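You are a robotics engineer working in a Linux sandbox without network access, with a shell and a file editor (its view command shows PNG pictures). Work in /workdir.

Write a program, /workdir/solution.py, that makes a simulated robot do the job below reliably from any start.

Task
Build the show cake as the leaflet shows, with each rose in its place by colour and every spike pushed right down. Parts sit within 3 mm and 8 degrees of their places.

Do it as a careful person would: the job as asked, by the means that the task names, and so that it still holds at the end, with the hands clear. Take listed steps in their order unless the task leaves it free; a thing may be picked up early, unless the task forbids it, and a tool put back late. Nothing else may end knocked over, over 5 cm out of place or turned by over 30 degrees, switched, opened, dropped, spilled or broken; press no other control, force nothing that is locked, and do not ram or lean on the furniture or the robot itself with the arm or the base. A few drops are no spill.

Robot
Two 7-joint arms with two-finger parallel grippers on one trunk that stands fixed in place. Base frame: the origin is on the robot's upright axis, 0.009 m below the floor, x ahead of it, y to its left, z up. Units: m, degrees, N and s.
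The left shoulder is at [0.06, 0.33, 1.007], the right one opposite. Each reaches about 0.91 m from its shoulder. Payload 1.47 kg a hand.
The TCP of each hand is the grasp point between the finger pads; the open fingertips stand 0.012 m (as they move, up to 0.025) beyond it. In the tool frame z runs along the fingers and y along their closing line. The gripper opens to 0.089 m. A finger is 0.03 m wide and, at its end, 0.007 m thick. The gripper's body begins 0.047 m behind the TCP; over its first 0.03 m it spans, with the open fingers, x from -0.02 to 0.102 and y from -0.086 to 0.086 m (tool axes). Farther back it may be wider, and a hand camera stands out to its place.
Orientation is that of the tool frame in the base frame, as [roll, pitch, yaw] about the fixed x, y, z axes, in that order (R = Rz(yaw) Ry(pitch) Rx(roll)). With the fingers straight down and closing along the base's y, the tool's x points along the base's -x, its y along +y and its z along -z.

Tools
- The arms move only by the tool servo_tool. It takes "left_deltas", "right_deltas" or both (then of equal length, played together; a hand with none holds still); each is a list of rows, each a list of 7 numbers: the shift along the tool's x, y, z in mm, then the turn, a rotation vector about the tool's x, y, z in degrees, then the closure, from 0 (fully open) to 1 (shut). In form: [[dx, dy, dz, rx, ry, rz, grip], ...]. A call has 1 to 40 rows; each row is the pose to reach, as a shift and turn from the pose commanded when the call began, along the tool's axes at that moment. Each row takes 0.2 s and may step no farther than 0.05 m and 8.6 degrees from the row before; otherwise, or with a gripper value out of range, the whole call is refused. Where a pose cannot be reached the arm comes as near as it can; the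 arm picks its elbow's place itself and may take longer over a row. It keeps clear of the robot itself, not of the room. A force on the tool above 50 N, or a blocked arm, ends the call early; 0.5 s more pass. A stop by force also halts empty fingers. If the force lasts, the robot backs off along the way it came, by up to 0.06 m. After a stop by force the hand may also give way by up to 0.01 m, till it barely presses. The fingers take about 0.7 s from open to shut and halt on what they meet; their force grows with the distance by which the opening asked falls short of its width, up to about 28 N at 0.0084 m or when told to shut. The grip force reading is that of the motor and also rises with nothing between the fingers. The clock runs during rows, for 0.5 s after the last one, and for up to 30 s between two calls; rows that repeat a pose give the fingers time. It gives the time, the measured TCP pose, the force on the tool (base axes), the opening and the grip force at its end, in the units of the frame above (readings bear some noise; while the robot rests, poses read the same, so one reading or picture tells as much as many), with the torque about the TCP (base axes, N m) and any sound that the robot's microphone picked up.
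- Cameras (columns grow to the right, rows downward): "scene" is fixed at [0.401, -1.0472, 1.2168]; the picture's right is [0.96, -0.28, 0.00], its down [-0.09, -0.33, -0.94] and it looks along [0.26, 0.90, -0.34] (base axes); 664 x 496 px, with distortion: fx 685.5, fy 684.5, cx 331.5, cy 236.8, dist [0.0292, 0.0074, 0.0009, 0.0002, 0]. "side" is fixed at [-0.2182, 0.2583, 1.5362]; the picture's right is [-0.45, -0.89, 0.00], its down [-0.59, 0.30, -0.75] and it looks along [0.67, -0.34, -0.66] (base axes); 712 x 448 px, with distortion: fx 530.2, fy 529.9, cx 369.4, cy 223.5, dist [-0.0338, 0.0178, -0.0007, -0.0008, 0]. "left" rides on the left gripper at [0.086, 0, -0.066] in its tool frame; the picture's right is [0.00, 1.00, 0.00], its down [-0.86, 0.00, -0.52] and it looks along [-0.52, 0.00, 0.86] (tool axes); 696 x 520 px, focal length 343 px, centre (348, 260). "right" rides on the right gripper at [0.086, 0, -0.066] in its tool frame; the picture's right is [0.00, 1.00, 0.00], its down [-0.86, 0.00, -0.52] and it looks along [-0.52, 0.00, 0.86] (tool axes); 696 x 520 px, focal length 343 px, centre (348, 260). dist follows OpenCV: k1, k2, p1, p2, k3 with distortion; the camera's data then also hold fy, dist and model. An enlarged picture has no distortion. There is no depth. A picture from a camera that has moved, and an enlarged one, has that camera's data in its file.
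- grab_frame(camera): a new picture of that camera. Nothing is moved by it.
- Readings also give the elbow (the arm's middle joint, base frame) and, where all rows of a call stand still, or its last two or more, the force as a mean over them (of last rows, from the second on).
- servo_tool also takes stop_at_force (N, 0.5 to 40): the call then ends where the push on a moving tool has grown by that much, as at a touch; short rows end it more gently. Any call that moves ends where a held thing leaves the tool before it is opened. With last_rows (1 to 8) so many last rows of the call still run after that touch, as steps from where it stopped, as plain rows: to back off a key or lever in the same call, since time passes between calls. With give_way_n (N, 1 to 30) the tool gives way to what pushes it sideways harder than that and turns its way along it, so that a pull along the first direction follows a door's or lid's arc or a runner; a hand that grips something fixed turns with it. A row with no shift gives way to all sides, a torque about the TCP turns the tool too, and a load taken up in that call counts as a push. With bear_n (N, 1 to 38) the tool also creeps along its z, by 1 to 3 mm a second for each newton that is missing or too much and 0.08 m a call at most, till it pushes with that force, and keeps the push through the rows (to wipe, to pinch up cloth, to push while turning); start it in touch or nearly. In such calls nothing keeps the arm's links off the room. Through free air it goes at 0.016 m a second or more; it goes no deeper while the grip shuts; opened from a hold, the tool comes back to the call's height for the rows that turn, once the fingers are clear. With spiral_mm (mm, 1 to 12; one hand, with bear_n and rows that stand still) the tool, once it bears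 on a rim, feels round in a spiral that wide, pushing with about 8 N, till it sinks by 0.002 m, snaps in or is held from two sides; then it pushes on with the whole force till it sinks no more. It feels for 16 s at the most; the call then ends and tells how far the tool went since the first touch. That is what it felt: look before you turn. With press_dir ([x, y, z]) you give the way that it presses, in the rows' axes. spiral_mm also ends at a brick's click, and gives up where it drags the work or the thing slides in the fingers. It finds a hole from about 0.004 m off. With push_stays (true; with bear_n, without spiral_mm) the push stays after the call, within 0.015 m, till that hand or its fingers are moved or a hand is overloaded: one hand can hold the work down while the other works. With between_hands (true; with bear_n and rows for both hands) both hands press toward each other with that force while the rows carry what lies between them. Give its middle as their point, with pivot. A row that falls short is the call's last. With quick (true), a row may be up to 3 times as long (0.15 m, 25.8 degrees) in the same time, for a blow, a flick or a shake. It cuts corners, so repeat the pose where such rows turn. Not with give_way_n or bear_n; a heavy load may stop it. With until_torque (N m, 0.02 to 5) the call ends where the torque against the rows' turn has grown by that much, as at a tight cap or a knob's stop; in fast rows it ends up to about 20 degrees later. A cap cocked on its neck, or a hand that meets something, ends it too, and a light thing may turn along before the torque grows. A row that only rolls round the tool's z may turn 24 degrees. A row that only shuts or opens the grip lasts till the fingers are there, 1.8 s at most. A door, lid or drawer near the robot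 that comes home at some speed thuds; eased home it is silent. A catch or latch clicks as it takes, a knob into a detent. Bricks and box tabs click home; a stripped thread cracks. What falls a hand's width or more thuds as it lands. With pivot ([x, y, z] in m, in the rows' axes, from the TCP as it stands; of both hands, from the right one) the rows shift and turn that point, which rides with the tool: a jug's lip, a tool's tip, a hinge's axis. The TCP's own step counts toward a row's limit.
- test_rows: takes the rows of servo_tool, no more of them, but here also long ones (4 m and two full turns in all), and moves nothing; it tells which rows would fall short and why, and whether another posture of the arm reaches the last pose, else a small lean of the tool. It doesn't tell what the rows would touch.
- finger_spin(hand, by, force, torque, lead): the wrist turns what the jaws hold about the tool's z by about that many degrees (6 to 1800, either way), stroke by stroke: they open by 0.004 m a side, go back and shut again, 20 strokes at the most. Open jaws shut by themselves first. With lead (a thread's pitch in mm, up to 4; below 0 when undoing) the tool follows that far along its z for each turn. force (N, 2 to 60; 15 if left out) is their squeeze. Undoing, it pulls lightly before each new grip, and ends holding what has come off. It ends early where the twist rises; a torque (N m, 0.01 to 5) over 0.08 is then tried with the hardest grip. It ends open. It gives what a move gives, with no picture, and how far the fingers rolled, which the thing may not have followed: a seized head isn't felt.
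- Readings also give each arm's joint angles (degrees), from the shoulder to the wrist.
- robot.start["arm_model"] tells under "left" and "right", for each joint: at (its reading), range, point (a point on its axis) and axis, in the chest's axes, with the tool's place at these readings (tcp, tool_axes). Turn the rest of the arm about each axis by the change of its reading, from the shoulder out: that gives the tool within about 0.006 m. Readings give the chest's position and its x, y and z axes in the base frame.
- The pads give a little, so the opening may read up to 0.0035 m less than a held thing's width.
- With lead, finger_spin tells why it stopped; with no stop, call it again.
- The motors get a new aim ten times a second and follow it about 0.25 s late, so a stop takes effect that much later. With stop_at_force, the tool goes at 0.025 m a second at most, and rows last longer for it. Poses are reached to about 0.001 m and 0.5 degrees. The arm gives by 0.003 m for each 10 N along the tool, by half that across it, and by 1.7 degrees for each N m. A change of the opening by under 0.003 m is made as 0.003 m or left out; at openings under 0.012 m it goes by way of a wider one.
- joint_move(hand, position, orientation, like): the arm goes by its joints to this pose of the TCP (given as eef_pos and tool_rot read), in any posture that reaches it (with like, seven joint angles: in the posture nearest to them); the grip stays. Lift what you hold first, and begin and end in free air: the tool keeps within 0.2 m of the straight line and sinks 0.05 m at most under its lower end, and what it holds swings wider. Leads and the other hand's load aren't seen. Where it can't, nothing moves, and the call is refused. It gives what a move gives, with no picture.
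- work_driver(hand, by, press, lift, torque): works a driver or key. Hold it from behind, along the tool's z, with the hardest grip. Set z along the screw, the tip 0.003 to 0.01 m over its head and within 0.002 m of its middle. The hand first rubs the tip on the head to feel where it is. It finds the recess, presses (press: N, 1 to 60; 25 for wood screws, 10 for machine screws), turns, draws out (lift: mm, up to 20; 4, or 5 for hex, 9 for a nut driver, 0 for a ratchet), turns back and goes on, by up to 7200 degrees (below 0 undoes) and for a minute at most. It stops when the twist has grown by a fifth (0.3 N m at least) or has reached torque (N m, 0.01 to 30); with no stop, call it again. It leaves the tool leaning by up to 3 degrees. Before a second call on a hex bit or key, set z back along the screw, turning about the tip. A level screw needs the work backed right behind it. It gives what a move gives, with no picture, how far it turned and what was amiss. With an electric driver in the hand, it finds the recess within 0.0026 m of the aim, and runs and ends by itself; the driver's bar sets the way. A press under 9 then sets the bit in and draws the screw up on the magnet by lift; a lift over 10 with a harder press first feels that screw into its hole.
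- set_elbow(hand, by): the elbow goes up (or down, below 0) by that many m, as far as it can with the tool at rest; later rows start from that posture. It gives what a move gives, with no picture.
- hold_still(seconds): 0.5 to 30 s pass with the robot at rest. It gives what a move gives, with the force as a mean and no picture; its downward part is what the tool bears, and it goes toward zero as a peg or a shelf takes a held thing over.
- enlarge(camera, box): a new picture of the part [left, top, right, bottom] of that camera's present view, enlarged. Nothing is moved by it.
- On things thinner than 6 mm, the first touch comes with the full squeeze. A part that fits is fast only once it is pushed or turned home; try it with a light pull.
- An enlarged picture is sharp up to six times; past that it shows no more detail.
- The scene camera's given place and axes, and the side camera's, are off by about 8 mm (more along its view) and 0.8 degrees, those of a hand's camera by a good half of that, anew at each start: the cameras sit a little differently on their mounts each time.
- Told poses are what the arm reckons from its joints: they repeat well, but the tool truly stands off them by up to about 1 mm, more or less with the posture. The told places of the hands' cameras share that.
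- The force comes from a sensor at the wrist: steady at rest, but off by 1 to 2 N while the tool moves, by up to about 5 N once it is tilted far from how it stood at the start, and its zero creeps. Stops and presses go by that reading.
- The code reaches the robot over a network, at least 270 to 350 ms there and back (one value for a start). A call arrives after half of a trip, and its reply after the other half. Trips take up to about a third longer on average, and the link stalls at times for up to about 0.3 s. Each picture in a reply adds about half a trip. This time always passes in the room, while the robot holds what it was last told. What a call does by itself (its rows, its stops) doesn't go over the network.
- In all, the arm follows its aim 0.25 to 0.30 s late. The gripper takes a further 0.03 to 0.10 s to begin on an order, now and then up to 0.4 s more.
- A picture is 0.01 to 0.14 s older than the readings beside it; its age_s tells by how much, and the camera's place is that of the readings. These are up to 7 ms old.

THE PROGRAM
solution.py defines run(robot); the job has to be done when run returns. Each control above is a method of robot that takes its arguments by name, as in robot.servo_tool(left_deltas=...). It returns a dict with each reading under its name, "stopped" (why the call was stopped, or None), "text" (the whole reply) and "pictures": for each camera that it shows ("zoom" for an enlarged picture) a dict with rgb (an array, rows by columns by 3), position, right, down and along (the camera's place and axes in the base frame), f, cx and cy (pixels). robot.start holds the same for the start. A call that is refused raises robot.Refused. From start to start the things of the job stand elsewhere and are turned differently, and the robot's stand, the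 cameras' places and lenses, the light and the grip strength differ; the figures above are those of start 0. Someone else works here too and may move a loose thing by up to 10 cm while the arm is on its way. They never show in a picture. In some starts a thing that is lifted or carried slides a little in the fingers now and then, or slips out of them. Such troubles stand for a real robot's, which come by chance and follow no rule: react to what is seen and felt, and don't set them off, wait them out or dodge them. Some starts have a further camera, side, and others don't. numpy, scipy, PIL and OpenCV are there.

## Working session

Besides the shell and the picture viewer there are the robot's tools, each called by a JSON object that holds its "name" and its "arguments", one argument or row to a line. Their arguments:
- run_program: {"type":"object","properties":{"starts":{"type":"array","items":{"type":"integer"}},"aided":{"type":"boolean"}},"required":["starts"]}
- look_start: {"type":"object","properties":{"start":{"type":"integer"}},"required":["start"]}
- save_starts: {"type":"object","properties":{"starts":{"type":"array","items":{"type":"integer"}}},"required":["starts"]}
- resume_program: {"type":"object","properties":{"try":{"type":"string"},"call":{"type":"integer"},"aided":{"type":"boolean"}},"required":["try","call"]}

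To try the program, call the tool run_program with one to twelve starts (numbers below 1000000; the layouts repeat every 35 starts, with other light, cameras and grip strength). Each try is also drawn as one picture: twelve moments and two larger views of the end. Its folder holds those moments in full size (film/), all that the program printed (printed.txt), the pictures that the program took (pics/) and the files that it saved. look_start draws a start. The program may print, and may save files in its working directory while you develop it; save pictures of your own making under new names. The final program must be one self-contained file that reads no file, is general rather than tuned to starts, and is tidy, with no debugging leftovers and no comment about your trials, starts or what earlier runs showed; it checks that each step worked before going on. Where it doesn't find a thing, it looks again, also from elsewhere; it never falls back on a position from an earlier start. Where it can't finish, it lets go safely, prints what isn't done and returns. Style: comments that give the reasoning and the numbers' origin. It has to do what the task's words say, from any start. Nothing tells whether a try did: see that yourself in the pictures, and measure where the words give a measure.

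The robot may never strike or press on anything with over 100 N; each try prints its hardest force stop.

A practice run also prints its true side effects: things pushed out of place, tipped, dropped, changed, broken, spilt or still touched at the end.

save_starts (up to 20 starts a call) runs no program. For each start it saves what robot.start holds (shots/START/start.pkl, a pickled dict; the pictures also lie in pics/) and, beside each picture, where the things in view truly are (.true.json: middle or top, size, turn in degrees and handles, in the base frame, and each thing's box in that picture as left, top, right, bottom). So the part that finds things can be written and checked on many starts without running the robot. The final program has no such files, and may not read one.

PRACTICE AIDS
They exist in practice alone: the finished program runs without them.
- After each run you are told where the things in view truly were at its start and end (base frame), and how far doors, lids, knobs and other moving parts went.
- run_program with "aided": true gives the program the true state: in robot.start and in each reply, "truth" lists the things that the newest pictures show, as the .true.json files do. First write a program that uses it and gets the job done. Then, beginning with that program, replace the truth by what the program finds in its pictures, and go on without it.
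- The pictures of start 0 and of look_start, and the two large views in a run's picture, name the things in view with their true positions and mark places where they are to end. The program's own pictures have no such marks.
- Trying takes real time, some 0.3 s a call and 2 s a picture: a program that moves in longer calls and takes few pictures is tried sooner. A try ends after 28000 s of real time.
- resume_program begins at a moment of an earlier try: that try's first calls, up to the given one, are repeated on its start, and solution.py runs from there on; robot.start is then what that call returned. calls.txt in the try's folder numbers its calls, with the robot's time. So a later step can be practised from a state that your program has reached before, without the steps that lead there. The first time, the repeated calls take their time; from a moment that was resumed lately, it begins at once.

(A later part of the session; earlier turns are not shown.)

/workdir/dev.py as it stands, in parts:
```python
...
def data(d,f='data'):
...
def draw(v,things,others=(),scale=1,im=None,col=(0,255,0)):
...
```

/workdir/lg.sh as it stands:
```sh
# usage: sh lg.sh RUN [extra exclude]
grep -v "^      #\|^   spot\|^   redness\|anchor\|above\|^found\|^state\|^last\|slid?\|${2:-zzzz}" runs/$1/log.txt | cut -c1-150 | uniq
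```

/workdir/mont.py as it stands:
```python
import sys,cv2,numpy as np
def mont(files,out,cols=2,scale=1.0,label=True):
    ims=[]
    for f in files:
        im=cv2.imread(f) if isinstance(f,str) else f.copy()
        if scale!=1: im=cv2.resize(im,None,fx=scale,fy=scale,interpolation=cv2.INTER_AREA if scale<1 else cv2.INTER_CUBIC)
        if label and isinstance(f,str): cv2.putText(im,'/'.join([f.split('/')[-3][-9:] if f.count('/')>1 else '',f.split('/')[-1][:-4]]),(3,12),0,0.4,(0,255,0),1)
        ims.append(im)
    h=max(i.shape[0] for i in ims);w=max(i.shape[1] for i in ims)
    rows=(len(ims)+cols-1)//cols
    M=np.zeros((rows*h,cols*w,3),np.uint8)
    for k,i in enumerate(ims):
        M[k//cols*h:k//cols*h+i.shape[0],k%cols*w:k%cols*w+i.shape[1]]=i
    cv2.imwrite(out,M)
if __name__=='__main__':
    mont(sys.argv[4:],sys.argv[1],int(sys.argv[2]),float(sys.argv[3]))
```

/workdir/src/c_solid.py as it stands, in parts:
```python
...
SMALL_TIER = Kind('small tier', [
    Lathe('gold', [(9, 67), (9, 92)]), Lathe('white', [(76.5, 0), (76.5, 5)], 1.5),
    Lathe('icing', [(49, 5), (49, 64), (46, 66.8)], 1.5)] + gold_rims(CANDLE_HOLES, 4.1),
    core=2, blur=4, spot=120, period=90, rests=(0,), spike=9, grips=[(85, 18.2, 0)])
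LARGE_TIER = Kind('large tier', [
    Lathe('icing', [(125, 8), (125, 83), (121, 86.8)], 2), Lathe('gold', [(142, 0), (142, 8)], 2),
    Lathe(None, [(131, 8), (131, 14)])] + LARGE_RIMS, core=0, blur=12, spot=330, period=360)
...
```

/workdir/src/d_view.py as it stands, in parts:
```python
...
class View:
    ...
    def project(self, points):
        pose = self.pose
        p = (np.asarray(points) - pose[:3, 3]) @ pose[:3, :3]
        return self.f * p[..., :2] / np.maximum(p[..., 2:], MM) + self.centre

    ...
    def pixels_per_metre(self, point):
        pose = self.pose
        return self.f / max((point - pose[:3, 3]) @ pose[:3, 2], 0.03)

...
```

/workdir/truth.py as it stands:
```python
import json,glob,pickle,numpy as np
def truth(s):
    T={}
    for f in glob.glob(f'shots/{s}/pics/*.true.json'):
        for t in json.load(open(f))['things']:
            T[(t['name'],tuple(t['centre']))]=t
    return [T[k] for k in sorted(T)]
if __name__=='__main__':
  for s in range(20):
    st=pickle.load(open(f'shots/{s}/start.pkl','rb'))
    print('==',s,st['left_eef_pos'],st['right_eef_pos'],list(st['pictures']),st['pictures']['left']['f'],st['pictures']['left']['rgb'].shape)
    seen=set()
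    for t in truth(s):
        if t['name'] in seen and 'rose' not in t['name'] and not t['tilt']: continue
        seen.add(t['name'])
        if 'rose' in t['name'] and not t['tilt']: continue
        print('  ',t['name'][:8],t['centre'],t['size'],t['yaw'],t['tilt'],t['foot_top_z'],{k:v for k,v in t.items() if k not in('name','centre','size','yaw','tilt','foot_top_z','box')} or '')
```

{"name": "run_program", "arguments": {
  "starts": [0,9,17,19,11,6]
}}

```text
start 0: the program ran to its end; ended at 1244 s after 633 calls; force stops 0; side effects: none; picture: runs/013_start0/film.png
truly, at the start (base frame, m): large cake tier middle [0.553, 0.007, 0.783], turned -75.0 degrees; cake pillar middle [0.596, 0.357, 0.794], turned -48.0 degrees; cake pillar middle [0.63, 0.319, 0.794], turned -48.0 degrees; cake pillar middle [0.664, 0.281, 0.794], turned -48.0 degrees; cake pillar middle [0.697, 0.244, 0.794], turned -48.0 degrees; pink rose middle [0.588, -0.33, 0.773], turned -73.0 degrees; red rose middle [0.476, -0.255, 0.759], turned 54.0 degrees; yellow rose middle [0.561, -0.404, 0.759], turned 25.0 degrees; red rose middle [0.697, -0.424, 0.759], turned -135.0 degrees; pink rose middle [0.633, -0.284, 0.773], turned -153.0 degrees; small cake tier middle [0.414, 0.264, 0.785], turned -137.0 degrees; cake candle middle [0.674, -0.224, 0.796], turned -73.0 degrees; cake candle middle [0.689, -0.273, 0.796], turned -73.0 degrees; cake candle middle [0.704, -0.321, 0.796], turned -73.0 degrees; cake candle middle [0.718, -0.369, 0.796], turned -73.0 degrees; heart topper middle [0.563, 0.395, 0.789], turned -48.0 degrees
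truly, at the end (base frame, m): large cake tier middle [0.554, 0.007, 0.783], turned -75.0 degrees; cake pillar middle [0.496, 0.04, 0.849], turned -53.0 degrees; cake pillar middle [0.521, -0.051, 0.849], turned -53.0 degrees; cake pillar middle [0.612, -0.026, 0.849], turned -53.0 degrees; cake pillar middle [0.587, 0.065, 0.849], turned -83.0 degrees; pink rose middle [0.527, -0.093, 0.827], turned -27.0 degrees; red rose middle [0.48, -0.066, 0.827], turned 88.0 degrees; yellow rose middle [0.454, -0.02, 0.827], turned 72.0 degrees; red rose middle [0.454, 0.033, 0.827], turned -111.0 degrees; pink rose middle [0.481, 0.079, 0.827], turned -77.0 degrees; small cake tier middle [0.555, 0.007, 0.934], turned -165.0 degrees; cake candle middle [0.59, 0.017, 0.978], turned 52.0 degrees; cake candle middle [0.564, -0.027, 0.977], turned 32.0 degrees; cake candle middle [0.52, -0.002, 0.977], turned 119.0 degrees; cake candle middle [0.546, 0.043, 0.977], turned 31.0 degrees; heart topper middle [0.555, 0.007, 0.997], turned -74.0 degrees
Setback: the right arm finds no clear way.
Setback: the right arm finds no clear way.
Setback: the candle is not where it was seen.
The cake is built.

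start 9: the program ran to its end; ended at 448 s after 246 calls; force stops 0; side effects: sc rose1 is still touched; picture: runs/013_start9/film.png
truly, at the start (base frame, m): large cake tier middle [0.579, 0.021, 0.778], turned -85.0 degrees; cake pillar middle [0.661, 0.403, 0.79], turned -98.0 degrees; cake pillar middle [0.653, 0.351, 0.79], turned -98.0 degrees; cake pillar middle [0.646, 0.3, 0.79], turned -98.0 degrees; cake pillar middle [0.638, 0.248, 0.79], turned -98.0 degrees; pink rose middle [0.443, -0.299, 0.744], turned 66.0 degrees; red rose middle [0.391, -0.133, 0.754], turned -8.0 degrees; yellow rose middle [0.504, -0.517, 0.744], turned -170.0 degrees; red rose middle [0.557, -0.328, 0.768], turned 119.0 degrees; pink rose middle [0.559, -0.265, 0.768], turned -171.0 degrees; small cake tier middle [0.446, 0.322, 0.781], turned -134.0 degrees; cake candle middle [0.618, -0.22, 0.792], turned -91.0 degrees; cake candle middle [0.617, -0.272, 0.792], turned -91.0 degrees; cake candle middle [0.616, -0.324, 0.792], turned -91.0 degrees; cake candle middle [0.615, -0.376, 0.792], turned -91.0 degrees; heart topper middle [0.668, 0.455, 0.785], turned -98.0 degrees
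truly, at the end (base frame, m): large cake tier middle [0.579, 0.021, 0.778], turned -85.0 degrees; cake pillar middle [0.661, 0.403, 0.79], turned -98.0 degrees; cake pillar middle [0.653, 0.351, 0.79], turned -98.0 degrees; cake pillar middle [0.646, 0.3, 0.79], turned -98.0 degrees; cake pillar middle [0.638, 0.248, 0.79], turned -98.0 degrees; pink rose middle [0.517, 0.109, 0.824], turned 179.0 degrees; red rose middle [0.442, 0.549, 1.135], turned 91.0 degrees; yellow rose middle [0.473, 0.012, 0.824], turned -147.0 degrees; red rose middle [0.491, -0.039, 0.824], turned -177.0 degrees; pink rose middle [0.534, -0.075, 0.824], turned -137.0 degrees; small cake tier middle [0.446, 0.322, 0.781], turned -134.0 degrees; cake candle middle [0.618, -0.22, 0.792], turned -91.0 degrees; cake candle middle [0.617, -0.272, 0.792], turned -91.0 degrees; cake candle middle [0.616, -0.324, 0.792], turned -91.0 degrees; cake candle middle [0.615, -0.377, 0.792], turned -91.0 degrees; heart topper middle [0.668, 0.455, 0.785], turned -98.0 degrees
Setback: the fingers met something over the pink rose.
Setback: the left arm finds no clear way.
Setback: the left arm finds no clear way.
Setback: the left arm finds no clear way.
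Setback: the left arm finds no clear way.
Setback: the left arm finds no clear way.
Setback: the left arm finds no clear way.
Setback: the left arm finds no clear way.
Setback: the left arm finds no clear way.
Setback: the left arm finds no clear way.
Setback: the left arm finds no clear way.
Setback: the left arm finds no clear way.
Setback: the left arm finds no clear way.
Not done: rose 2 (red rose), pillar 1, pillar 2, pillar 3, pillar 4, the small tier, the heart, candle 1, candle 2, candle 3, candle 4

start 17: the program ran to its end; ended at 2068 s after 1067 calls; force stops 0; side effects: none; picture: runs/013_start17/film.png
truly, at the start (base frame, m): large cake tier middle [0.503, -0.262, 0.765], turned -104.0 degrees; cake pillar middle [0.654, 0.08, 0.777], turned -97.0 degrees; cake pillar middle [0.648, 0.03, 0.777], turned -97.0 degrees; cake pillar middle [0.641, -0.021, 0.777], turned -97.0 degrees; cake pillar middle [0.635, -0.072, 0.777], turned -97.0 degrees; pink rose middle [0.268, -0.587, 0.732], turned -36.0 degrees; red rose middle [0.317, -0.402, 0.731], turned 71.0 degrees; yellow rose middle [0.275, -0.633, 0.731], turned -124.0 degrees; red rose middle [0.455, -0.612, 0.755], turned 130.0 degrees; pink rose middle [0.444, -0.552, 0.755], turned -160.0 degrees; small cake tier middle [0.458, 0.06, 0.768], turned 100.0 degrees; cake candle middle [0.492, -0.496, 0.778], turned -80.0 degrees; cake candle middle [0.501, -0.547, 0.778], turned -80.0 degrees; cake candle middle [0.51, -0.597, 0.778], turned -80.0 degrees; cake candle middle [0.519, -0.648, 0.778], turned -80.0 degrees; heart topper middle [0.66, 0.131, 0.772], turned -97.0 degrees
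truly, at the end (base frame, m): large cake tier middle [0.503, -0.261, 0.765], turned -104.0 degrees; cake pillar middle [0.468, -0.204, 0.832], turned -100.0 degrees; cake pillar middle [0.446, -0.297, 0.832], turned -91.0 degrees; cake pillar middle [0.562, -0.226, 0.832], turned -80.0 degrees; cake pillar middle [0.539, -0.32, 0.832], turned -150.0 degrees; pink rose middle [0.474, -0.161, 0.81], turned 116.0 degrees; red rose middle [0.427, -0.189, 0.81], turned 127.0 degrees; yellow rose middle [0.402, -0.237, 0.81], turned -92.0 degrees; red rose middle [0.406, -0.3, 0.82], turned 114.0 degrees; pink rose middle [0.431, -0.337, 0.81], turned -48.0 degrees; small cake tier middle [0.504, -0.263, 0.919], turned 76.0 degrees; cake candle middle [0.54, -0.271, 0.965], turned -43.0 degrees; cake candle middle [0.496, -0.299, 0.963], turned 60.0 degrees; cake candle middle [0.513, -0.227, 0.964], turned 61.0 degrees; cake candle middle [0.469, -0.254, 0.963], turned -65.0 degrees; heart topper middle [0.504, -0.263, 0.983], turned -103.0 degrees
Setback: the pink rose cannot be made out in the fingers.
Setback: candle 1 does not go in.
Setback: joint_move was refused: it found no way there; nothing moved.
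Setback: candle 1 does not go in.
Setback: candle 1 does not go in.
Setback: the candle is not where it was seen.
Setback: candle 3 stands askew.
Setback: the candle cannot be made out in the fingers.
Setback: candle 4 does not go in.
Setback: candle 4 does not go in.
Setback: joint_move was refused: it found no way there; nothing moved.
Setback: candle 4 does not go in.
The cake is built.

start 19: the program ran to its end; ended at 1941 s after 1000 calls; force stops 0; side effects: none; picture: runs/013_start19/film.png
truly, at the start (base frame, m): large cake tier middle [0.439, -0.182, 0.765], turned -96.0 degrees; cake pillar middle [0.679, 0.111, 0.776], turned -80.0 degrees; cake pillar middle [0.687, 0.064, 0.776], turned -80.0 degrees; cake pillar middle [0.695, 0.016, 0.776], turned -80.0 degrees; cake pillar middle [0.703, -0.032, 0.776], turned -80.0 degrees; pink rose middle [0.395, -0.509, 0.755], turned -93.0 degrees; red rose middle [0.283, -0.401, 0.733], turned 36.0 degrees; yellow rose middle [0.253, -0.529, 0.737], turned 167.0 degrees; red rose middle [0.442, -0.726, 0.737], turned -1.0 degrees; pink rose middle [0.45, -0.483, 0.755], turned -173.0 degrees; small cake tier middle [0.444, 0.078, 0.767], turned -138.0 degrees; cake candle middle [0.507, -0.442, 0.777], turned -93.0 degrees; cake candle middle [0.504, -0.491, 0.777], turned -93.0 degrees; cake candle middle [0.502, -0.539, 0.777], turned -93.0 degrees; cake candle middle [0.499, -0.587, 0.777], turned -93.0 degrees; heart topper middle [0.67, 0.159, 0.771], turned -80.0 degrees
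truly, at the end (base frame, m): large cake tier middle [0.439, -0.182, 0.765], turned -96.0 degrees; cake pillar middle [0.399, -0.132, 0.828], turned -147.0 degrees; cake pillar middle [0.489, -0.142, 0.828], turned -116.0 degrees; cake pillar middle [0.389, -0.222, 0.828], turned -106.0 degrees; cake pillar middle [0.479, -0.231, 0.828], turned -116.0 degrees; pink rose middle [0.381, -0.262, 0.807], turned -22.0 degrees; red rose middle [0.349, -0.222, 0.807], turned -52.0 degrees; yellow rose middle [0.34, -0.171, 0.807], turned 176.0 degrees; red rose middle [0.359, -0.124, 0.807], turned 148.0 degrees; pink rose middle [0.399, -0.092, 0.807], turned -61.0 degrees; small cake tier middle [0.439, -0.182, 0.909], turned 174.0 degrees; cake candle middle [0.473, -0.185, 0.952], turned 43.0 degrees; cake candle middle [0.436, -0.216, 0.952], turned -170.0 degrees; cake candle middle [0.443, -0.146, 0.952], turned -141.0 degrees; cake candle middle [0.528, -0.351, 0.728], turned 88.0 degrees; heart topper middle [0.439, -0.182, 0.97], turned -96.0 degrees
Setback: the right arm finds no clear way.
Setback: the right arm finds no clear way.
Setback: the candle is not where it was seen.
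Setback: no hand can take the part for candle 4.
Setback: no hand can take the part for candle 4.
Setback: no hand can take the part for candle 4.
Setback: no hand can take the part for candle 4.
Setback: no hand can take the part for candle 4.
Setback: no hand can take the part for candle 4.
Setback: no hand can take the part for candle 4.
Setback: no hand can take the part for candle 4.
Setback: no hand can take the part for candle 4.
Setback: no hand can take the part for candle 4.
Setback: no hand can take the part for candle 4.
Not done: candle 4

start 11: the program ran to its end; ended at 953 s after 493 calls; force stops 0; side effects: sc candle2 is still touched; picture: runs/013_start11/film.png
truly, at the start (base frame, m): large cake tier middle [0.567, 0.048, 0.778], turned -79.0 degrees; cake pillar middle [0.7, 0.422, 0.789], turned -60.0 degrees; cake pillar middle [0.725, 0.38, 0.789], turned -60.0 degrees; cake pillar middle [0.749, 0.338, 0.789], turned -60.0 degrees; cake pillar middle [0.774, 0.296, 0.789], turned -60.0 degrees; pink rose middle [0.469, -0.262, 0.746], turned 154.0 degrees; red rose middle [0.389, -0.181, 0.756], turned 102.0 degrees; yellow rose middle [0.448, -0.371, 0.756], turned 172.0 degrees; red rose middle [0.639, -0.357, 0.756], turned 108.0 degrees; pink rose middle [0.615, -0.209, 0.769], turned -168.0 degrees; small cake tier middle [0.494, 0.414, 0.781], turned 35.0 degrees; cake candle middle [0.668, -0.163, 0.791], turned -88.0 degrees; cake candle middle [0.669, -0.212, 0.791], turned -88.0 degrees; cake candle middle [0.671, -0.261, 0.791], turned -88.0 degrees; cake candle middle [0.673, -0.309, 0.791], turned -88.0 degrees; heart topper middle [0.676, 0.464, 0.784], turned -60.0 degrees
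truly, at the end (base frame, m): large cake tier middle [0.568, 0.048, 0.778], turned -79.0 degrees; cake pillar middle [0.514, 0.084, 0.842], turned -128.0 degrees; cake pillar middle [0.531, -0.005, 0.842], turned -78.0 degrees; cake pillar middle [0.603, 0.102, 0.842], turned -59.0 degrees; cake pillar middle [0.621, 0.012, 0.842], turned -99.0 degrees; pink rose middle [0.502, 0.122, 0.821], turned 156.0 degrees; red rose middle [0.473, 0.08, 0.821], turned -133.0 degrees; yellow rose middle [0.47, 0.028, 0.821], turned -93.0 degrees; red rose middle [0.492, -0.017, 0.821], turned 146.0 degrees; pink rose middle [0.535, -0.046, 0.821], turned -166.0 degrees; small cake tier middle [0.568, 0.049, 0.924], turned 11.0 degrees; cake candle middle [0.668, -0.163, 0.791], turned -88.0 degrees; cake candle middle [0.669, -0.212, 0.791], turned -88.0 degrees; cake candle middle [0.439, -0.544, 1.126], turned 14.0 degrees; cake candle middle [0.673, -0.309, 0.791], turned -88.0 degrees; heart topper middle [0.568, 0.049, 0.985], turned -80.0 degrees
Setback: candle 2 does not go in.
Setback: joint_move was refused: it found no way there; nothing moved.
Setback: joint_move was refused: it found no way there; nothing moved.
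Setback: joint_move was refused: it found no way there; nothing moved.
Setback: joint_move was refused: it found no way there; nothing moved.
Setback: joint_move was refused: it found no way there; nothing moved.
Setback: joint_move was refused: it found no way there; nothing moved.
Setback: joint_move was refused: it found no way there; nothing moved.
Setback: joint_move was refused: it found no way there; nothing moved.
Setback: joint_move was refused: it found no way there; nothing moved.
Setback: joint_move was refused: it found no way there; nothing moved.
Setback: joint_move was refused: it found no way there; nothing moved.
Not done: candle 1, candle 2, candle 3, candle 4

start 6: the program ran to its end; ended at 1042 s after 524 calls; force stops 0; side effects: sc candle2 is still touched; picture: runs/013_start6/film.png
truly, at the start (base frame, m): large cake tier middle [0.514, -0.063, 0.765], turned -77.0 degrees; cake pillar middle [0.633, 0.319, 0.777], turned -46.0 degrees; cake pillar middle [0.668, 0.283, 0.777], turned -46.0 degrees; cake pillar middle [0.703, 0.247, 0.777], turned -46.0 degrees; cake pillar middle [0.738, 0.211, 0.777], turned -46.0 degrees; pink rose middle [0.633, -0.334, 0.755], turned -106.0 degrees; red rose middle [0.601, -0.262, 0.742], turned 55.0 degrees; yellow rose middle [0.48, -0.407, 0.742], turned -52.0 degrees; red rose middle [0.679, -0.379, 0.755], turned 104.0 degrees; pink rose middle [0.714, -0.244, 0.755], turned -88.0 degrees; small cake tier middle [0.412, 0.335, 0.768], turned 139.0 degrees; cake candle middle [0.761, -0.292, 0.778], turned -106.0 degrees; cake candle middle [0.748, -0.341, 0.778], turned -106.0 degrees; cake candle middle [0.734, -0.389, 0.778], turned -106.0 degrees; cake candle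 middle [0.72, -0.437, 0.778], turned -106.0 degrees; heart topper middle [0.599, 0.355, 0.771], turned -46.0 degrees
truly, at the end (base frame, m): large cake tier middle [0.514, -0.063, 0.765], turned -77.0 degrees; cake pillar middle [0.458, -0.027, 0.831], turned -123.0 degrees; cake pillar middle [0.478, -0.119, 0.831], turned -54.0 degrees; cake pillar middle [0.549, -0.007, 0.831], turned -53.0 degrees; cake pillar middle [0.57, -0.098, 0.831], turned -73.0 degrees; pink rose middle [0.445, 0.013, 0.809], turned -46.0 degrees; red rose middle [0.439, -0.132, 0.809], turned 97.0 degrees; yellow rose middle [0.414, -0.085, 0.809], turned 30.0 degrees; red rose middle [0.416, -0.032, 0.809], turned -176.0 degrees; pink rose middle [0.483, -0.161, 0.809], turned -124.0 degrees; small cake tier middle [0.513, -0.063, 0.915], turned 102.0 degrees; cake candle middle [0.548, -0.054, 0.959], turned 27.0 degrees; cake candle middle [0.521, -0.097, 0.959], turned 34.0 degrees; cake candle middle [0.445, -0.559, 1.12], turned -130.0 degrees; cake candle middle [0.72, -0.437, 0.778], turned -106.0 degrees; heart topper middle [0.513, -0.062, 0.978], turned -78.0 degrees
Setback: the right arm finds no clear way.
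Setback: joint_move was refused: it found no way there; nothing moved.
Setback: joint_move was refused: it found no way there; nothing moved.
Setback: joint_move was refused: it found no way there; nothing moved.
Setback: joint_move was refused: it found no way there; nothing moved.
Setback: joint_move was refused: it found no way there; nothing moved.
Setback: joint_move was refused: it found no way there; nothing moved.
Setback: joint_move was refused: it found no way there; nothing moved.
Setback: joint_move was refused: it found no way there; nothing moved.
Setback: joint_move was refused: it found no way there; nothing moved.
Setback: joint_move was refused: it found no way there; nothing moved.
Setback: joint_move was refused: it found no way there; nothing moved.
Not done: candle 3, candle 4
```

```bash
cd /workdir; f(){ grep -v '^   spot\|^   redness\|^found' runs/013_start$1/log.txt | grep -m$3 -B$2 SETBACK | cut -c1-140; }; echo == 0; f 0 9 1; echo == 9; f 9 10 2; echo == 6; f 6 12 2; echo == 19; f 19 8 1
```

```text
== 0
plan candle 3 right [0.704 -0.321 0.797] tilt0 cost 0.69 beta0 lean0 open 19.27
      #469 t913/731 r servo [0.705 -0.261 0.930] lean31 w18.8 [-0.3 0.3 0.3] 
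      #470 t916/733 r joint [0.696 -0.321 0.882] lean0 w18.8 [-0.8 0.1 0.4] 
      #471 t917/733 r joint [0.696 -0.322 0.871] lean0 w18.8 [-0.5 0.1 0.4] 
last @472 candle r:0.82/107 [0.2 -0.4 0.0]
      #473 t919/735 r servo [0.696 -0.321 0.862] lean0 w18.8 [-0.5 -0.1 0.3] 
      #474 t922/736 r servo [0.696 -0.321 0.828] lean0 w18.8 [-0.6 0.0 0.5] 
      #475 t925/737 r servo [0.697 -0.321 0.829] lean0 w8.4 [-0.4 -0.2 0.3] 
      #476 t927/739 r servo [0.697 -0.322 0.870] lean0 w8.4 [-0.2 -0.1 0.3] 
SETBACK the right arm finds no clear way
== 9
inspect @158 pink rose r:0.65/146 r:0.70/155 [-0.1 0.2 0.3] 61.29 60.97
plan rose 1 (pink rose) left [0.443 -0.299 0.744] tilt60 cost 1.46 beta-11 lean48 open 41.85
      #159 t281/239 r joint [0.436 -0.547 1.152] lean10 w38.0 [-0.2 -0.1 -0.3] 
      #160 t283/241 l servo [0.437 0.548 1.151] lean9 w41.6 [0.1 0.8 0.3] 
      #161 t287/242 l joint [0.431 -0.288 0.875] lean49 w41.6 [-0.3 -0.2 1.0] 
      #162 t288/243 l joint [0.432 -0.287 0.808] lean49 w41.6 [-1.4 -0.4 0.9] 
last @163 pink rose l:0.68/149 [-0.3 0.1 -0.0]
      #164 t290/244 l servo [0.430 -0.288 0.798] lean48 w41.6 [-0.3 0.0 1.3] 
      #165 t293/246 l servo [0.431 -0.287 0.771] lean49 w41.6 [-0.2 -0.2 1.1] STOP stopped in row 12 (left hand): the force on the tool chan
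      #166 t295/248 l servo [0.431 -0.287 0.807] lean49 w41.6 [-0.4 -0.4 1.4] 
SETBACK the fingers met something over the pink rose
--
plan relay left [0.391 -0.134 0.754] tilt178 cost 5.71 beta-120 lean58 open 41.85
      #236 t423/341 r joint [0.437 -0.547 1.151] lean9 w88.8 [-0.5 -0.4 0.1] 
      #237 t425/342 l servo [0.437 0.548 1.151] lean9 w41.2 [0.3 0.5 0.4] 
      #238 t431/345 l joint [0.383 -0.143 0.875] lean58 w41.2 [0.2 1.1 1.7] 
      #239 t433/345 l joint [0.382 -0.142 0.807] lean58 w41.2 [-0.1 1.0 2.5] 
last @240 red rose l:0.43/162 [-1.3 -0.2 -0.0]
      #241 t435/347 l servo [0.381 -0.143 0.798] lean58 w41.2 [-0.2 1.2 2.0] 
      #242 t438/348 l servo [0.381 -0.142 0.765] lean58 w41.2 [-0.1 1.0 1.9] 
      #243 t440/350 l servo [0.381 -0.142 0.765] lean58 w30.8 [0.0 1.0 2.1] 
      #244 t443/352 l servo [0.381 -0.142 0.807] lean58 w30.8 [0.0 1.2 1.8] 
SETBACK the left arm finds no clear way
== 6
      #500 t999/853 r joint [0.696 -0.412 0.915] lean21 w0.0 [-0.6 -0.3 0.2] 
      #502 t1004/856 r joint [0.659 -0.380 0.901] lean35 w0.0 [-1.8 -0.1 -0.5] 
inspect @503 candle r:0.79/118 r:0.88/136 [0.9 -1.9 -2.4] 3.74 0.32
plan candle 3 right [0.733 -0.390 0.779] tilt0 cost 0.69 beta0 lean0 open 19.25
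      #504 t1008/860 r servo [0.659 -0.380 0.901] lean35 w18.7 [-1.8 -0.3 -0.6] 
      #505 t1012/862 r joint [0.729 -0.383 0.867] lean0 w18.7 [-0.4 -0.4 0.0] 
      #506 t1013/863 r joint [0.729 -0.384 0.853] lean0 w18.7 [-0.3 -0.5 -0.1] 
last @507 candle r:0.87/106 [0.6 2.1 -0.0]
      #508 t1015/864 r servo [0.728 -0.382 0.843] lean0 w18.7 [-0.6 -0.6 0.1] 
      #509 t1018/866 r servo [0.729 -0.382 0.811] lean0 w18.7 [-0.5 -0.7 -0.1] 
      #510 t1025/869 r servo [0.729 -0.382 0.811] lean0 w8.4 [-0.5 -0.6 0.1] 
      #511 t1027/871 r servo [0.729 -0.382 0.852] lean0 w8.4 [-0.7 -0.8 -0.1] 
SETBACK the right arm finds no clear way
state @511
      #512 t1031/876 r joint [0.729 -0.383 0.912] lean0 w8.4 [-0.7 -0.7 -0.2] 
SETBACK joint_move was refused: it found no way there; nothing moved
== 19
      #469 t959/752 r servo [0.538 -0.555 0.912] lean21 w18.7 [0.6 -0.4 -0.6] 
      #470 t961/754 r joint [0.510 -0.538 0.868] lean0 w18.7 [0.5 -0.1 -0.7] 
      #471 t962/755 r joint [0.510 -0.537 0.851] lean0 w18.7 [0.6 -0.3 -0.4] 
last @472 candle r:0.82/102 [-0.1 0.0 -0.0]
      #473 t964/756 r servo [0.510 -0.538 0.843] lean0 w18.7 [0.4 -0.4 -0.7] 
      #474 t968/758 r servo [0.509 -0.538 0.809] lean0 w18.7 [0.3 -0.4 -0.5] 
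      #475 t971/759 r servo [0.509 -0.538 0.809] lean0 w8.2 [0.4 -0.5 -0.5] 
      #476 t973/761 r servo [0.509 -0.538 0.852] lean0 w8.2 [0.3 -0.6 -0.7] 
SETBACK the right arm finds no clear way
```

```bash
cd /workdir && sed -n '/plan candle 2/,$p' runs/013_start11/log.txt | cut -c1-130 | head -52
```

```text
plan candle 2 right [0.671 -0.261 0.791] tilt0 cost 0.08 beta-11 lean11 open 19.00
      #432 t859/683 r servo [0.667 -0.325 0.917] lean32 w18.9 [0.0 -0.2 -1.4] 
      #433 t861/684 r joint [0.672 -0.261 0.881] lean12 w18.9 [0.5 0.6 0.1] 
      #434 t862/685 r joint [0.673 -0.261 0.861] lean12 w18.9 [0.4 0.8 0.2] 
last @435 candle r:0.81/123 [-0.5 -0.1 0.0]
      #436 t864/686 r servo [0.671 -0.260 0.852] lean11 w18.9 [0.6 1.3 0.7] 
      #437 t867/688 r servo [0.671 -0.261 0.817] lean11 w18.9 [0.4 0.7 0.2] 
      #438 t874/695 r servo [0.671 -0.262 0.817] lean12 w8.0 [0.6 0.7 0.5] 
      #439 t877/697 r servo [0.671 -0.261 0.861] lean12 w8.0 [0.3 0.8 0.0] 
      #440 t878/698 r joint [0.672 -0.261 0.978] lean12 w8.0 [0.4 0.9 0.1] 
      #441 t882/702 r joint [0.601 0.057 1.037] lean12 w8.0 [-0.2 -1.1 0.0] 
      #442 t884/703 r servo [0.601 0.056 1.020] lean12 w8.0 [-0.4 -1.2 -0.2] 
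   anchor right [0.5 -0.1 0.5] 0.66 121
      #444 t888/707 l joint [0.511 0.175 1.094] lean44 w14.1 [0.3 -0.8 -0.1] 
   anchor left [0.5 0.1 0.5] 0.81 136
   slid? 42.79 42.31 [0.0 0.0 0.0] 0.58
held @445 candle r:0.48/35 l:0.67/83 [0.8 -1.4 0.9] 0.39
      #446 t891/710 r servo [0.600 0.058 1.013] lean12 w8.0 [-0.1 -1.4 -0.3] 
      #447 t892/710 r servo [0.601 0.058 1.012] lean11 w8.0 [-0.1 -1.1 -0.2] 
   above [0.3 -0.4 3.3]
      #448 t895/715 r servo [0.601 0.058 1.008] lean11 w8.0 [-0.3 -1.3 1.0] STOP stopped in row 8 (right hand): the force on the t
   depth 0.55 of 16.13 [0.3 -0.3] [-0.3 -1.3 1.0]
      #449 t896/718 r servo [0.600 0.058 1.019] lean12 w8.0 [-0.3 -1.1 -0.1] 
   anchor right [0.7 0.0 0.6] 0.67 121
   anchor left [0.6 0.1 0.5] 0.81 136
   slid? 43.77 43.79 [-0.0 0.0 -0.0] 0.32
held @451 candle r:0.49/33 l:0.69/83 [0.0 -0.4 -0.8] 0.30
      #452 t899/722 r servo [0.601 0.058 1.014] lean12 w8.0 [0.0 -1.2 -0.4] 
      #453 t900/723 r servo [0.600 0.059 1.012] lean11 w8.0 [-0.2 -1.0 0.3] 
   above [0.0 0.7 2.8]
      #454 t903/728 r servo [0.600 0.058 1.008] lean11 w8.0 [0.0 -1.4 0.6] STOP stopped in row 10 (right hand): the force on the t
   depth 1.36 of 16.13 [-0.2 0.1] [0.0 -1.4 0.6]
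      #455 t905/731 r servo [0.600 0.058 1.020] lean12 w8.0 [-0.2 -1.2 0.0] 
   anchor right [0.6 -0.1 0.6] 0.67 121
   anchor left [0.5 0.1 0.5] 0.81 135
   slid? 41.35 42.34 [-0.4 0.3 0.4] 0.29
held @457 candle r:0.50/30 l:0.66/83 [-0.1 -0.0 0.5] 0.53
      #458 t908/735 r servo [0.600 0.058 1.014] lean12 w8.0 [-0.2 -0.9 -0.1] 
      #459 t909/735 r servo [0.600 0.059 1.012] lean11 w8.0 [-0.2 -0.6 -0.1] 
   above [-0.1 0.3 3.1]
      #460 t912/741 r servo [0.600 0.058 1.008] lean11 w8.0 [-0.2 -1.0 0.7] STOP stopped in row 10 (right hand): the force on the 
   depth 1.10 of 16.13 [-0.1 0.2] [-0.2 -1.0 0.7]
      #461 t913/744 r servo [0.601 0.058 1.019] lean12 w8.0 [-0.5 -0.8 0.2] 
   anchor right [0.7 -0.1 0.6] 0.67 121
   anchor left [0.4 0.1 0.5] 0.80 136
   slid? 46.48 47.08 [-0.3 0.2 0.1] 0.88
held @463 candle r:0.57/33 l:0.69/83 [0.1 -0.1 0.2] 0.16
      #464 t916/748 r servo [0.600 0.058 1.014] lean12 w8.0 [-0.3 -1.4 0.1] 
      #465 t918/749 r servo [0.601 0.058 1.011] lean12 w8.0 [-0.1 -1.0 -0.2] 
   above [0.4 -0.4 2.4]
      #466 t920/754 r servo [0.601 0.058 1.008] lean12 w8.0 [-0.1 -1.4 1.0] STOP stopped in row 9 (right hand): the force on the t
   depth 0.71 of 16.13 [0.6 0.0] [-0.1 -1.4 1.0]
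```

```bash
cd /workdir && cat > crop.py <<'E'
# python3 crop.py out run:call_name ...  -> crops round the first thing, raw and overlay
from dev import *
ims=[]
for a in sys.argv[1:]:
    r,f=a.split(':');D=data('runs/'+r,'d'+f);t=D['things'][-1]
    for v in D['views']:
        c=v.project(t.middle);h=t.shape.radius*1.45*v.pixels_per_metre(t.middle);k=220/h
        im=draw(v,[t],D['others'],scale=k);im=draw(v,[o for o in D['others'] if o.shape in (SMALL_TIER,LARGE_TIER)],D['others']+[t],scale=k,im=im,col=(255,0,255))
        ims.append(cv2.warpAffine(im,np.float32([[1,0,220-c[0]*k],[0,1,220-c[1]*k]]),(440,440)))
while len(ims)%3: ims.append(ims[0]*0)
cv2.imwrite('v/a.jpg',np.vstack([np.hstack(ims[i:i+3]) for i in range(0,len(ims),3)]))
E
sh lg.sh 013_start17 | sed -n '/plan the heart/,$p' | head -24; python3 crop.py 013_start11:451_held $(ls runs/013_start17/d5[0-9][0-9]_held.pkl | head -3 | tail -2| sed 's/runs.//;s/.d\([0-9]*_held\).pkl/:\1/')
```

```text
plan the heart right [0.660 0.132 0.772] tilt0 cost 0.30 beta-24 lean23 open 15.10
held @438 heart r:0.90/89 l:0.95/147 [0.2 2.2 -0.2] 0.27
   depth 22.32 of 23.52 [0.4 -0.2] [-0.3 1.1 3.0]
check @446 heart l:0.93/184 l:0.89/198 [0.222 0.343 0.815] 0.60 0.17
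inspect @452 candle r:0.81/139 r:0.77/141 [-0.3 -0.1 0.4] 2.02 0.49
plan candle 2 right [0.492 -0.497 0.779] tilt0 cost 0.00 beta0 lean0 open 19.39
held @466 candle r:0.69/49 l:0.88/95 [-0.4 0.7 1.6] 0.49
   depth 14.86 of 16.87 [0.2 0.1] [1.2 0.7 3.3]
check @475 candle l:0.86/131 l:0.80/33 [1.0 -0.5 0.2] 1.86 -0.02
inspect @482 candle r:0.84/117 r:0.78/139 [0.3 0.6 -0.7] 1.64 0.30
plan candle 1 right [0.501 -0.547 0.779] tilt0 cost 0.67 beta0 lean0 open 19.39
held @496 candle r:0.69/42 l:0.41/131 [0.6 -1.8 1.6] 5.59
held @502 candle r:0.68/43 l:0.46/138 [0.1 0.2 0.5] 0.21
   depth -0.43 of 16.87 [0.8 -0.3] [0.6 0.7 0.4]
held @508 candle r:0.70/42 l:0.47/141 [-0.5 -0.2 -0.5] 0.15
   depth -0.03 of 16.87 [0.6 0.4] [0.4 0.5 0.4]
held @514 candle r:0.72/47 l:0.47/139 [-0.2 0.2 0.3] 0.38
   depth -0.19 of 16.87 [0.3 -0.1] [0.8 0.9 0.4]
held @520 candle r:0.74/43 l:0.47/139 [0.7 0.3 0.2] 0.89
   depth -0.51 of 16.87 [0.1 0.2] [0.7 0.8 0.5]
held @526 candle r:0.74/43 l:0.44/141 [-0.7 -0.2 -0.8] 0.11
   depth 0.47 of 16.87 [-0.3 -0.2] [0.500 0.700 0.700]
SETBACK candle 1 does not go in
SETBACK joint_move was refused: it found no way there; nothing moved
```

View /workdir/v/a.jpg

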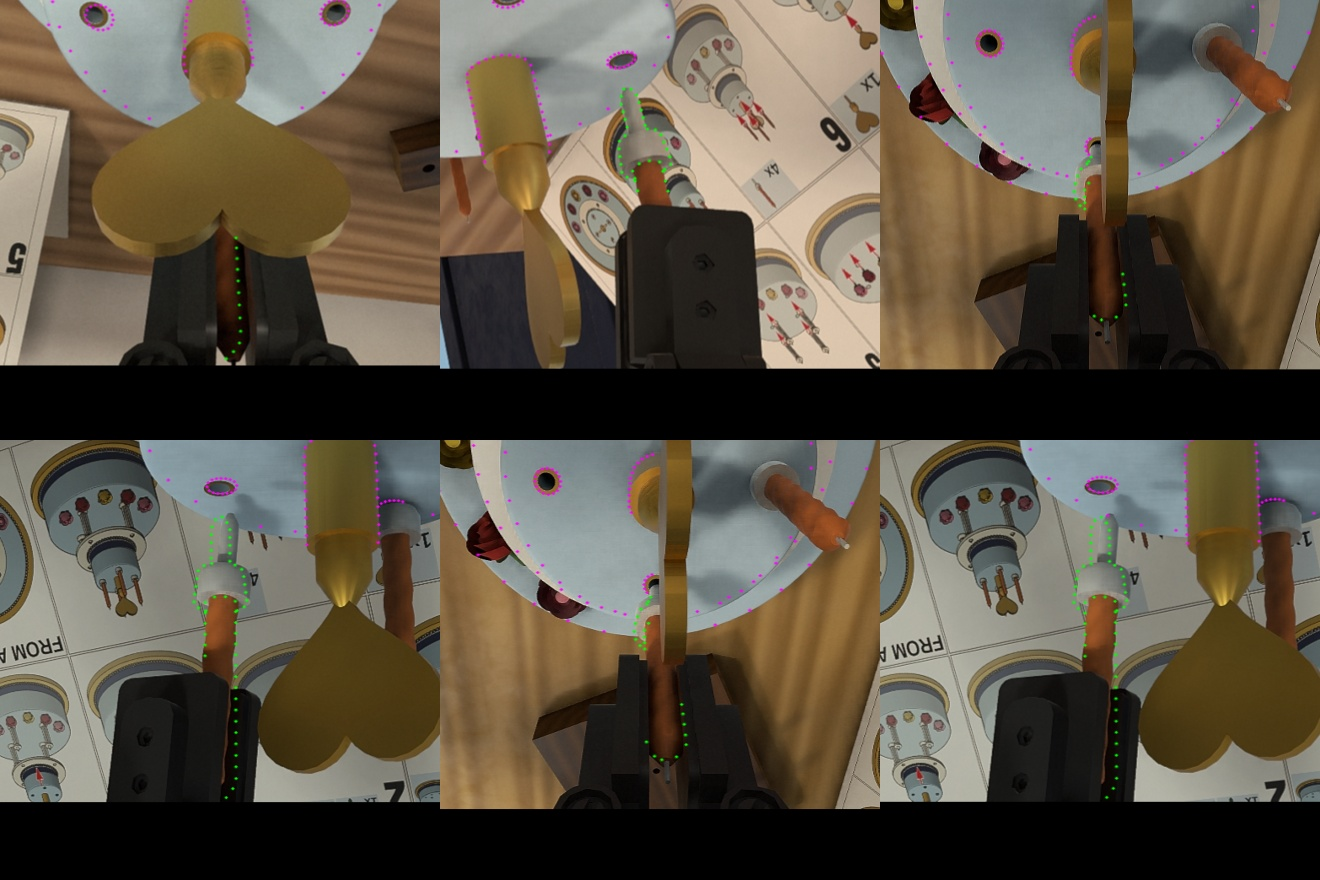

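```bash
cd /workdir && ls && wc -l src/*.py exp/dbg.py && cat src/a_head.py src/b_kin.py
```

```text
build.sh
crop.py
dev.py
e1.py
exp
lg.sh
mont.py
o1.txt
o2.txt
old
pics
rep.py
resume.sh
runs
shots
solution.py
src
start0
t.py
t1.py
t2.py
t3.py
tf.py
truth.py
v
  106 src/a_head.py
   84 src/b_kin.py
  249 src/c_solid.py
  269 src/d_view.py
  237 src/e_arm.py
  138 src/f_holes.py
  253 src/g_table.py
  148 src/h_plan.py
  424 src/i_job.py
   62 exp/dbg.py
 1970 total
"""Build the show cake of the leaflet."""
import collections
import functools
import itertools

import cv2
import numpy as np
from scipy.optimize import least_squares
from scipy.spatial import ConvexHull
from scipy.spatial.transform import Rotation

MM = 0.001
UP = np.array([0.0, 0.0, 1.0])


class Setback(Exception):
    """A step did not work; the caller may try again or give up safely."""


class Surprise(Setback):
    """Something is not where it was thought to be: the table needs a new look."""


# ---------------------------------------------------------------- geometry

def unit(v):
    v = np.asarray(v, float)
    return v / np.maximum(norm(v), 1e-12)[..., None]


def norm(v):
    return np.sqrt(np.einsum('...i,...i', v, v))


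def frame(p=(0, 0, 0), axes=np.eye(3)):
    """A pose as a 4 x 4 matrix, or a stack of them."""
    pose = np.zeros(np.broadcast_shapes(np.shape(p)[:-1], np.shape(axes)[:-2]) + (4, 4))
    pose[..., :3, :3], pose[..., :3, 3], pose[..., 3, 3] = axes, p, 1
    return pose


def inverse(pose):
    return frame(-pose[:3, :3].T @ pose[:3, 3], pose[:3, :3].T)


def apply(pose, points):
    return np.asarray(points, float) @ pose[:3, :3].T + pose[:3, 3]


def turn(axis, degrees):
    return twist(np.radians(degrees)[..., None] * np.eye(6)[3 + 'xyz'.index(axis)])


def twist(x):
    """The pose for six numbers: a shift and a rotation vector in radians."""
    return frame(x[..., :3], Rotation.from_rotvec(x[..., 3:]).as_matrix())


def shifted(pose, by):
    return frame(pose[..., :3, 3] + by, pose[..., :3, :3])


def heading(v):
    v = np.asarray(v)
    return np.degrees(np.arctan2(v[..., 1], v[..., 0]))


def direction(azimuth, tilt=90.0):
    """The unit vector that leans from upright by tilt, toward azimuth."""
    a, t = np.radians(azimuth), np.radians(tilt)
    return np.array([np.cos(a) * np.sin(t), np.sin(a) * np.sin(t), np.cos(t)])


def wrap(degrees, period=360.0):
    return (degrees + period / 2) % period - period / 2


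def angle(a, b):
    return np.degrees(np.arccos(np.clip(np.sum(unit(a) * unit(b), -1), -1, 1)))


def along(p, axis):
    """The pose at p whose z is axis, reached from upright by the least turn."""
    hinge = np.cross(UP, axis)
    hinge = unit(hinge) if norm(hinge) > 1e-9 else np.array([1.0, 0, 0])
    return twist(np.r_[p, hinge * np.radians(angle(UP, axis))])


def ring(radius, azimuths, z=0.0):
    a = np.radians(np.asarray(azimuths, float))
    return np.c_[radius * np.cos(a), radius * np.sin(a), np.full(len(a), z)]


def grid(*axes):
    return np.stack(np.meshgrid(*axes, indexing='ij'), -1).reshape(-1, len(axes))


def level(x):
    """The upright pose for x, y, z and a yaw."""
    return frame(x[:3]) @ turn('z', x[3])


def unlevel(pose):
    return np.r_[pose[:3, 3], heading(pose[:3, 0])]


# -------------------------------------------------------------- kinematics

class Chain:
    """One arm's joints, from the model in robot.start.

    The controller follows rows by local steps and can end with a flipped wrist,
    so postures are chosen here and handed to joint_move.
    """

    def __init__(self, start, side):
        model = start['arm_model'][side]
        chest = frame(start['chest position'], np.array(start['chest axes']).T)
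        self.at = np.radians(model['at'])
        self.low, self.high = np.radians(model['range']).T
        self.points = apply(chest, model['point'])
        self.axes = unit(np.array(model['axis']) @ chest[:3, :3].T)
        tool_axes = Rotation.from_matrix(np.array(model['tool_axes']).T).as_matrix()
        self.tool = chest @ frame(model['tcp'], tool_axes)
        self.shoulder = self.points[0]
        self.mirror = np.sign(self.axes[0, 2])  # the odd joints of one arm count the other way
        self.cross = np.array([np.cross(np.eye(3), a) for a in self.axes])

    def forward(self, q):
        """Tool poses, joint places and joint axes for n postures."""
        q = np.atleast_2d(q)
        rot, shift = np.tile(np.eye(3), (len(q), 1, 1)), np.zeros((len(q), 3))
        points, axes = [], []
        for d, point, axis, k in zip((q - self.at).T, self.points, self.axes, self.cross):
            points.append(rot @ point + shift)
            axes.append(rot @ axis)
            d = d[:, None, None]
            rot = rot @ (np.eye(3) + np.sin(d) * k + (1 - np.cos(d)) * (k @ k))
            shift = points[-1] - rot @ point
        moved = np.tile(np.eye(4), (len(q), 1, 1))
        moved[:, :3, :3], moved[:, :3, 3] = rot, shift
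        return moved @ self.tool, np.stack(points, 1), np.stack(axes, 1)

    def natural(self, poses):
        """Elbow-up first guesses: the arm in the upright plane through the wrist."""
        out = heading(poses[:, :3, 3] - 0.1 * poses[:, :3, 2] - self.shoulder)
        x, z = poses[:, :3, 0], poses[:, :3, 2]
        level_x = x + (z - UP) * (x[:, 2] / np.maximum(1 - z[:, 2], 1e-6))[:, None]
        q = np.tile(np.radians([0.0, 5, 0, 100, 0, 70, 0]), (len(poses), 1))
        q[:, 0] = self.mirror * np.radians(out)
        q[:, 6] = self.mirror * np.radians(wrap(out - heading(level_x)))
        return q

    def solve(self, poses, seed=None):
        """Postures for n tool poses by damped least squares, and which of them arrive."""
        poses = np.asarray(poses).reshape(-1, 4, 4)
        q = self.natural(poses) if seed is None else np.broadcast_to(seed, (len(poses), 7))
        # Stay off the joints' ends, and off the straight elbow at 23 degrees.
        low, high = self.low + np.radians(8), self.high - np.radians(8)
        low[3] = np.radians(42)
        rounds = 40 if seed is None else 16
        for i in range(rounds + 1):
            q = np.clip(q, low, high)
            now, points, axes = self.forward(q)
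            rot = poses[:, :3, :3] @ now[:, :3, :3].transpose(0, 2, 1)
            error = np.c_[poses[:, :3, 3] - now[:, :3, 3],
                          0.3 * Rotation.from_matrix(rot).as_rotvec()]
            if i == rounds:
                return q, norm(error) < 0.7 * MM
            jac = np.concatenate([np.cross(axes, now[:, None, :3, 3] - points), 0.3 * axes], 2)
            # The spare joint is used to keep the upper arm and the forearm untwisted.
            wish = -q * [0, 0, 0.3, 0, 0.1, 0, 0] * (seed is None and i < rounds - 12)
            free = np.ones_like(q)
            for _ in range(2):  # the second pass leaves out joints that push on an end
                j = jac * free[:, :, None]
                jt = j.transpose(0, 2, 1)
                rest = error[:, :, None] - jt @ wish[:, :, None]
                step = wish * free + (j @ np.linalg.solve(jt @ j + 1e-4 * np.eye(6), rest))[:, :, 0]
                free = 1.0 * ~((q <= low) & (step < 0) | (q >= high) & (step > 0))
            q = q + step / np.maximum(1, np.abs(step).max(1, keepdims=True) / 0.35)

    def strain(self, q):
        """How awkward postures are: 0 at ease, about 1 near an end or stretched."""
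        d = np.degrees(np.atleast_2d(q))
        room = np.minimum(d - np.degrees(self.low), np.degrees(self.high) - d)
        return (np.sum(np.clip((25 - room) / 20, 0, None) ** 2, 1) * 0.5
                + np.clip((62 - d[:, 3]) / 20, 0, None) ** 2
                + (d[:, 2] / 90) ** 2 + (d[:, 4] / 150) ** 2)
```

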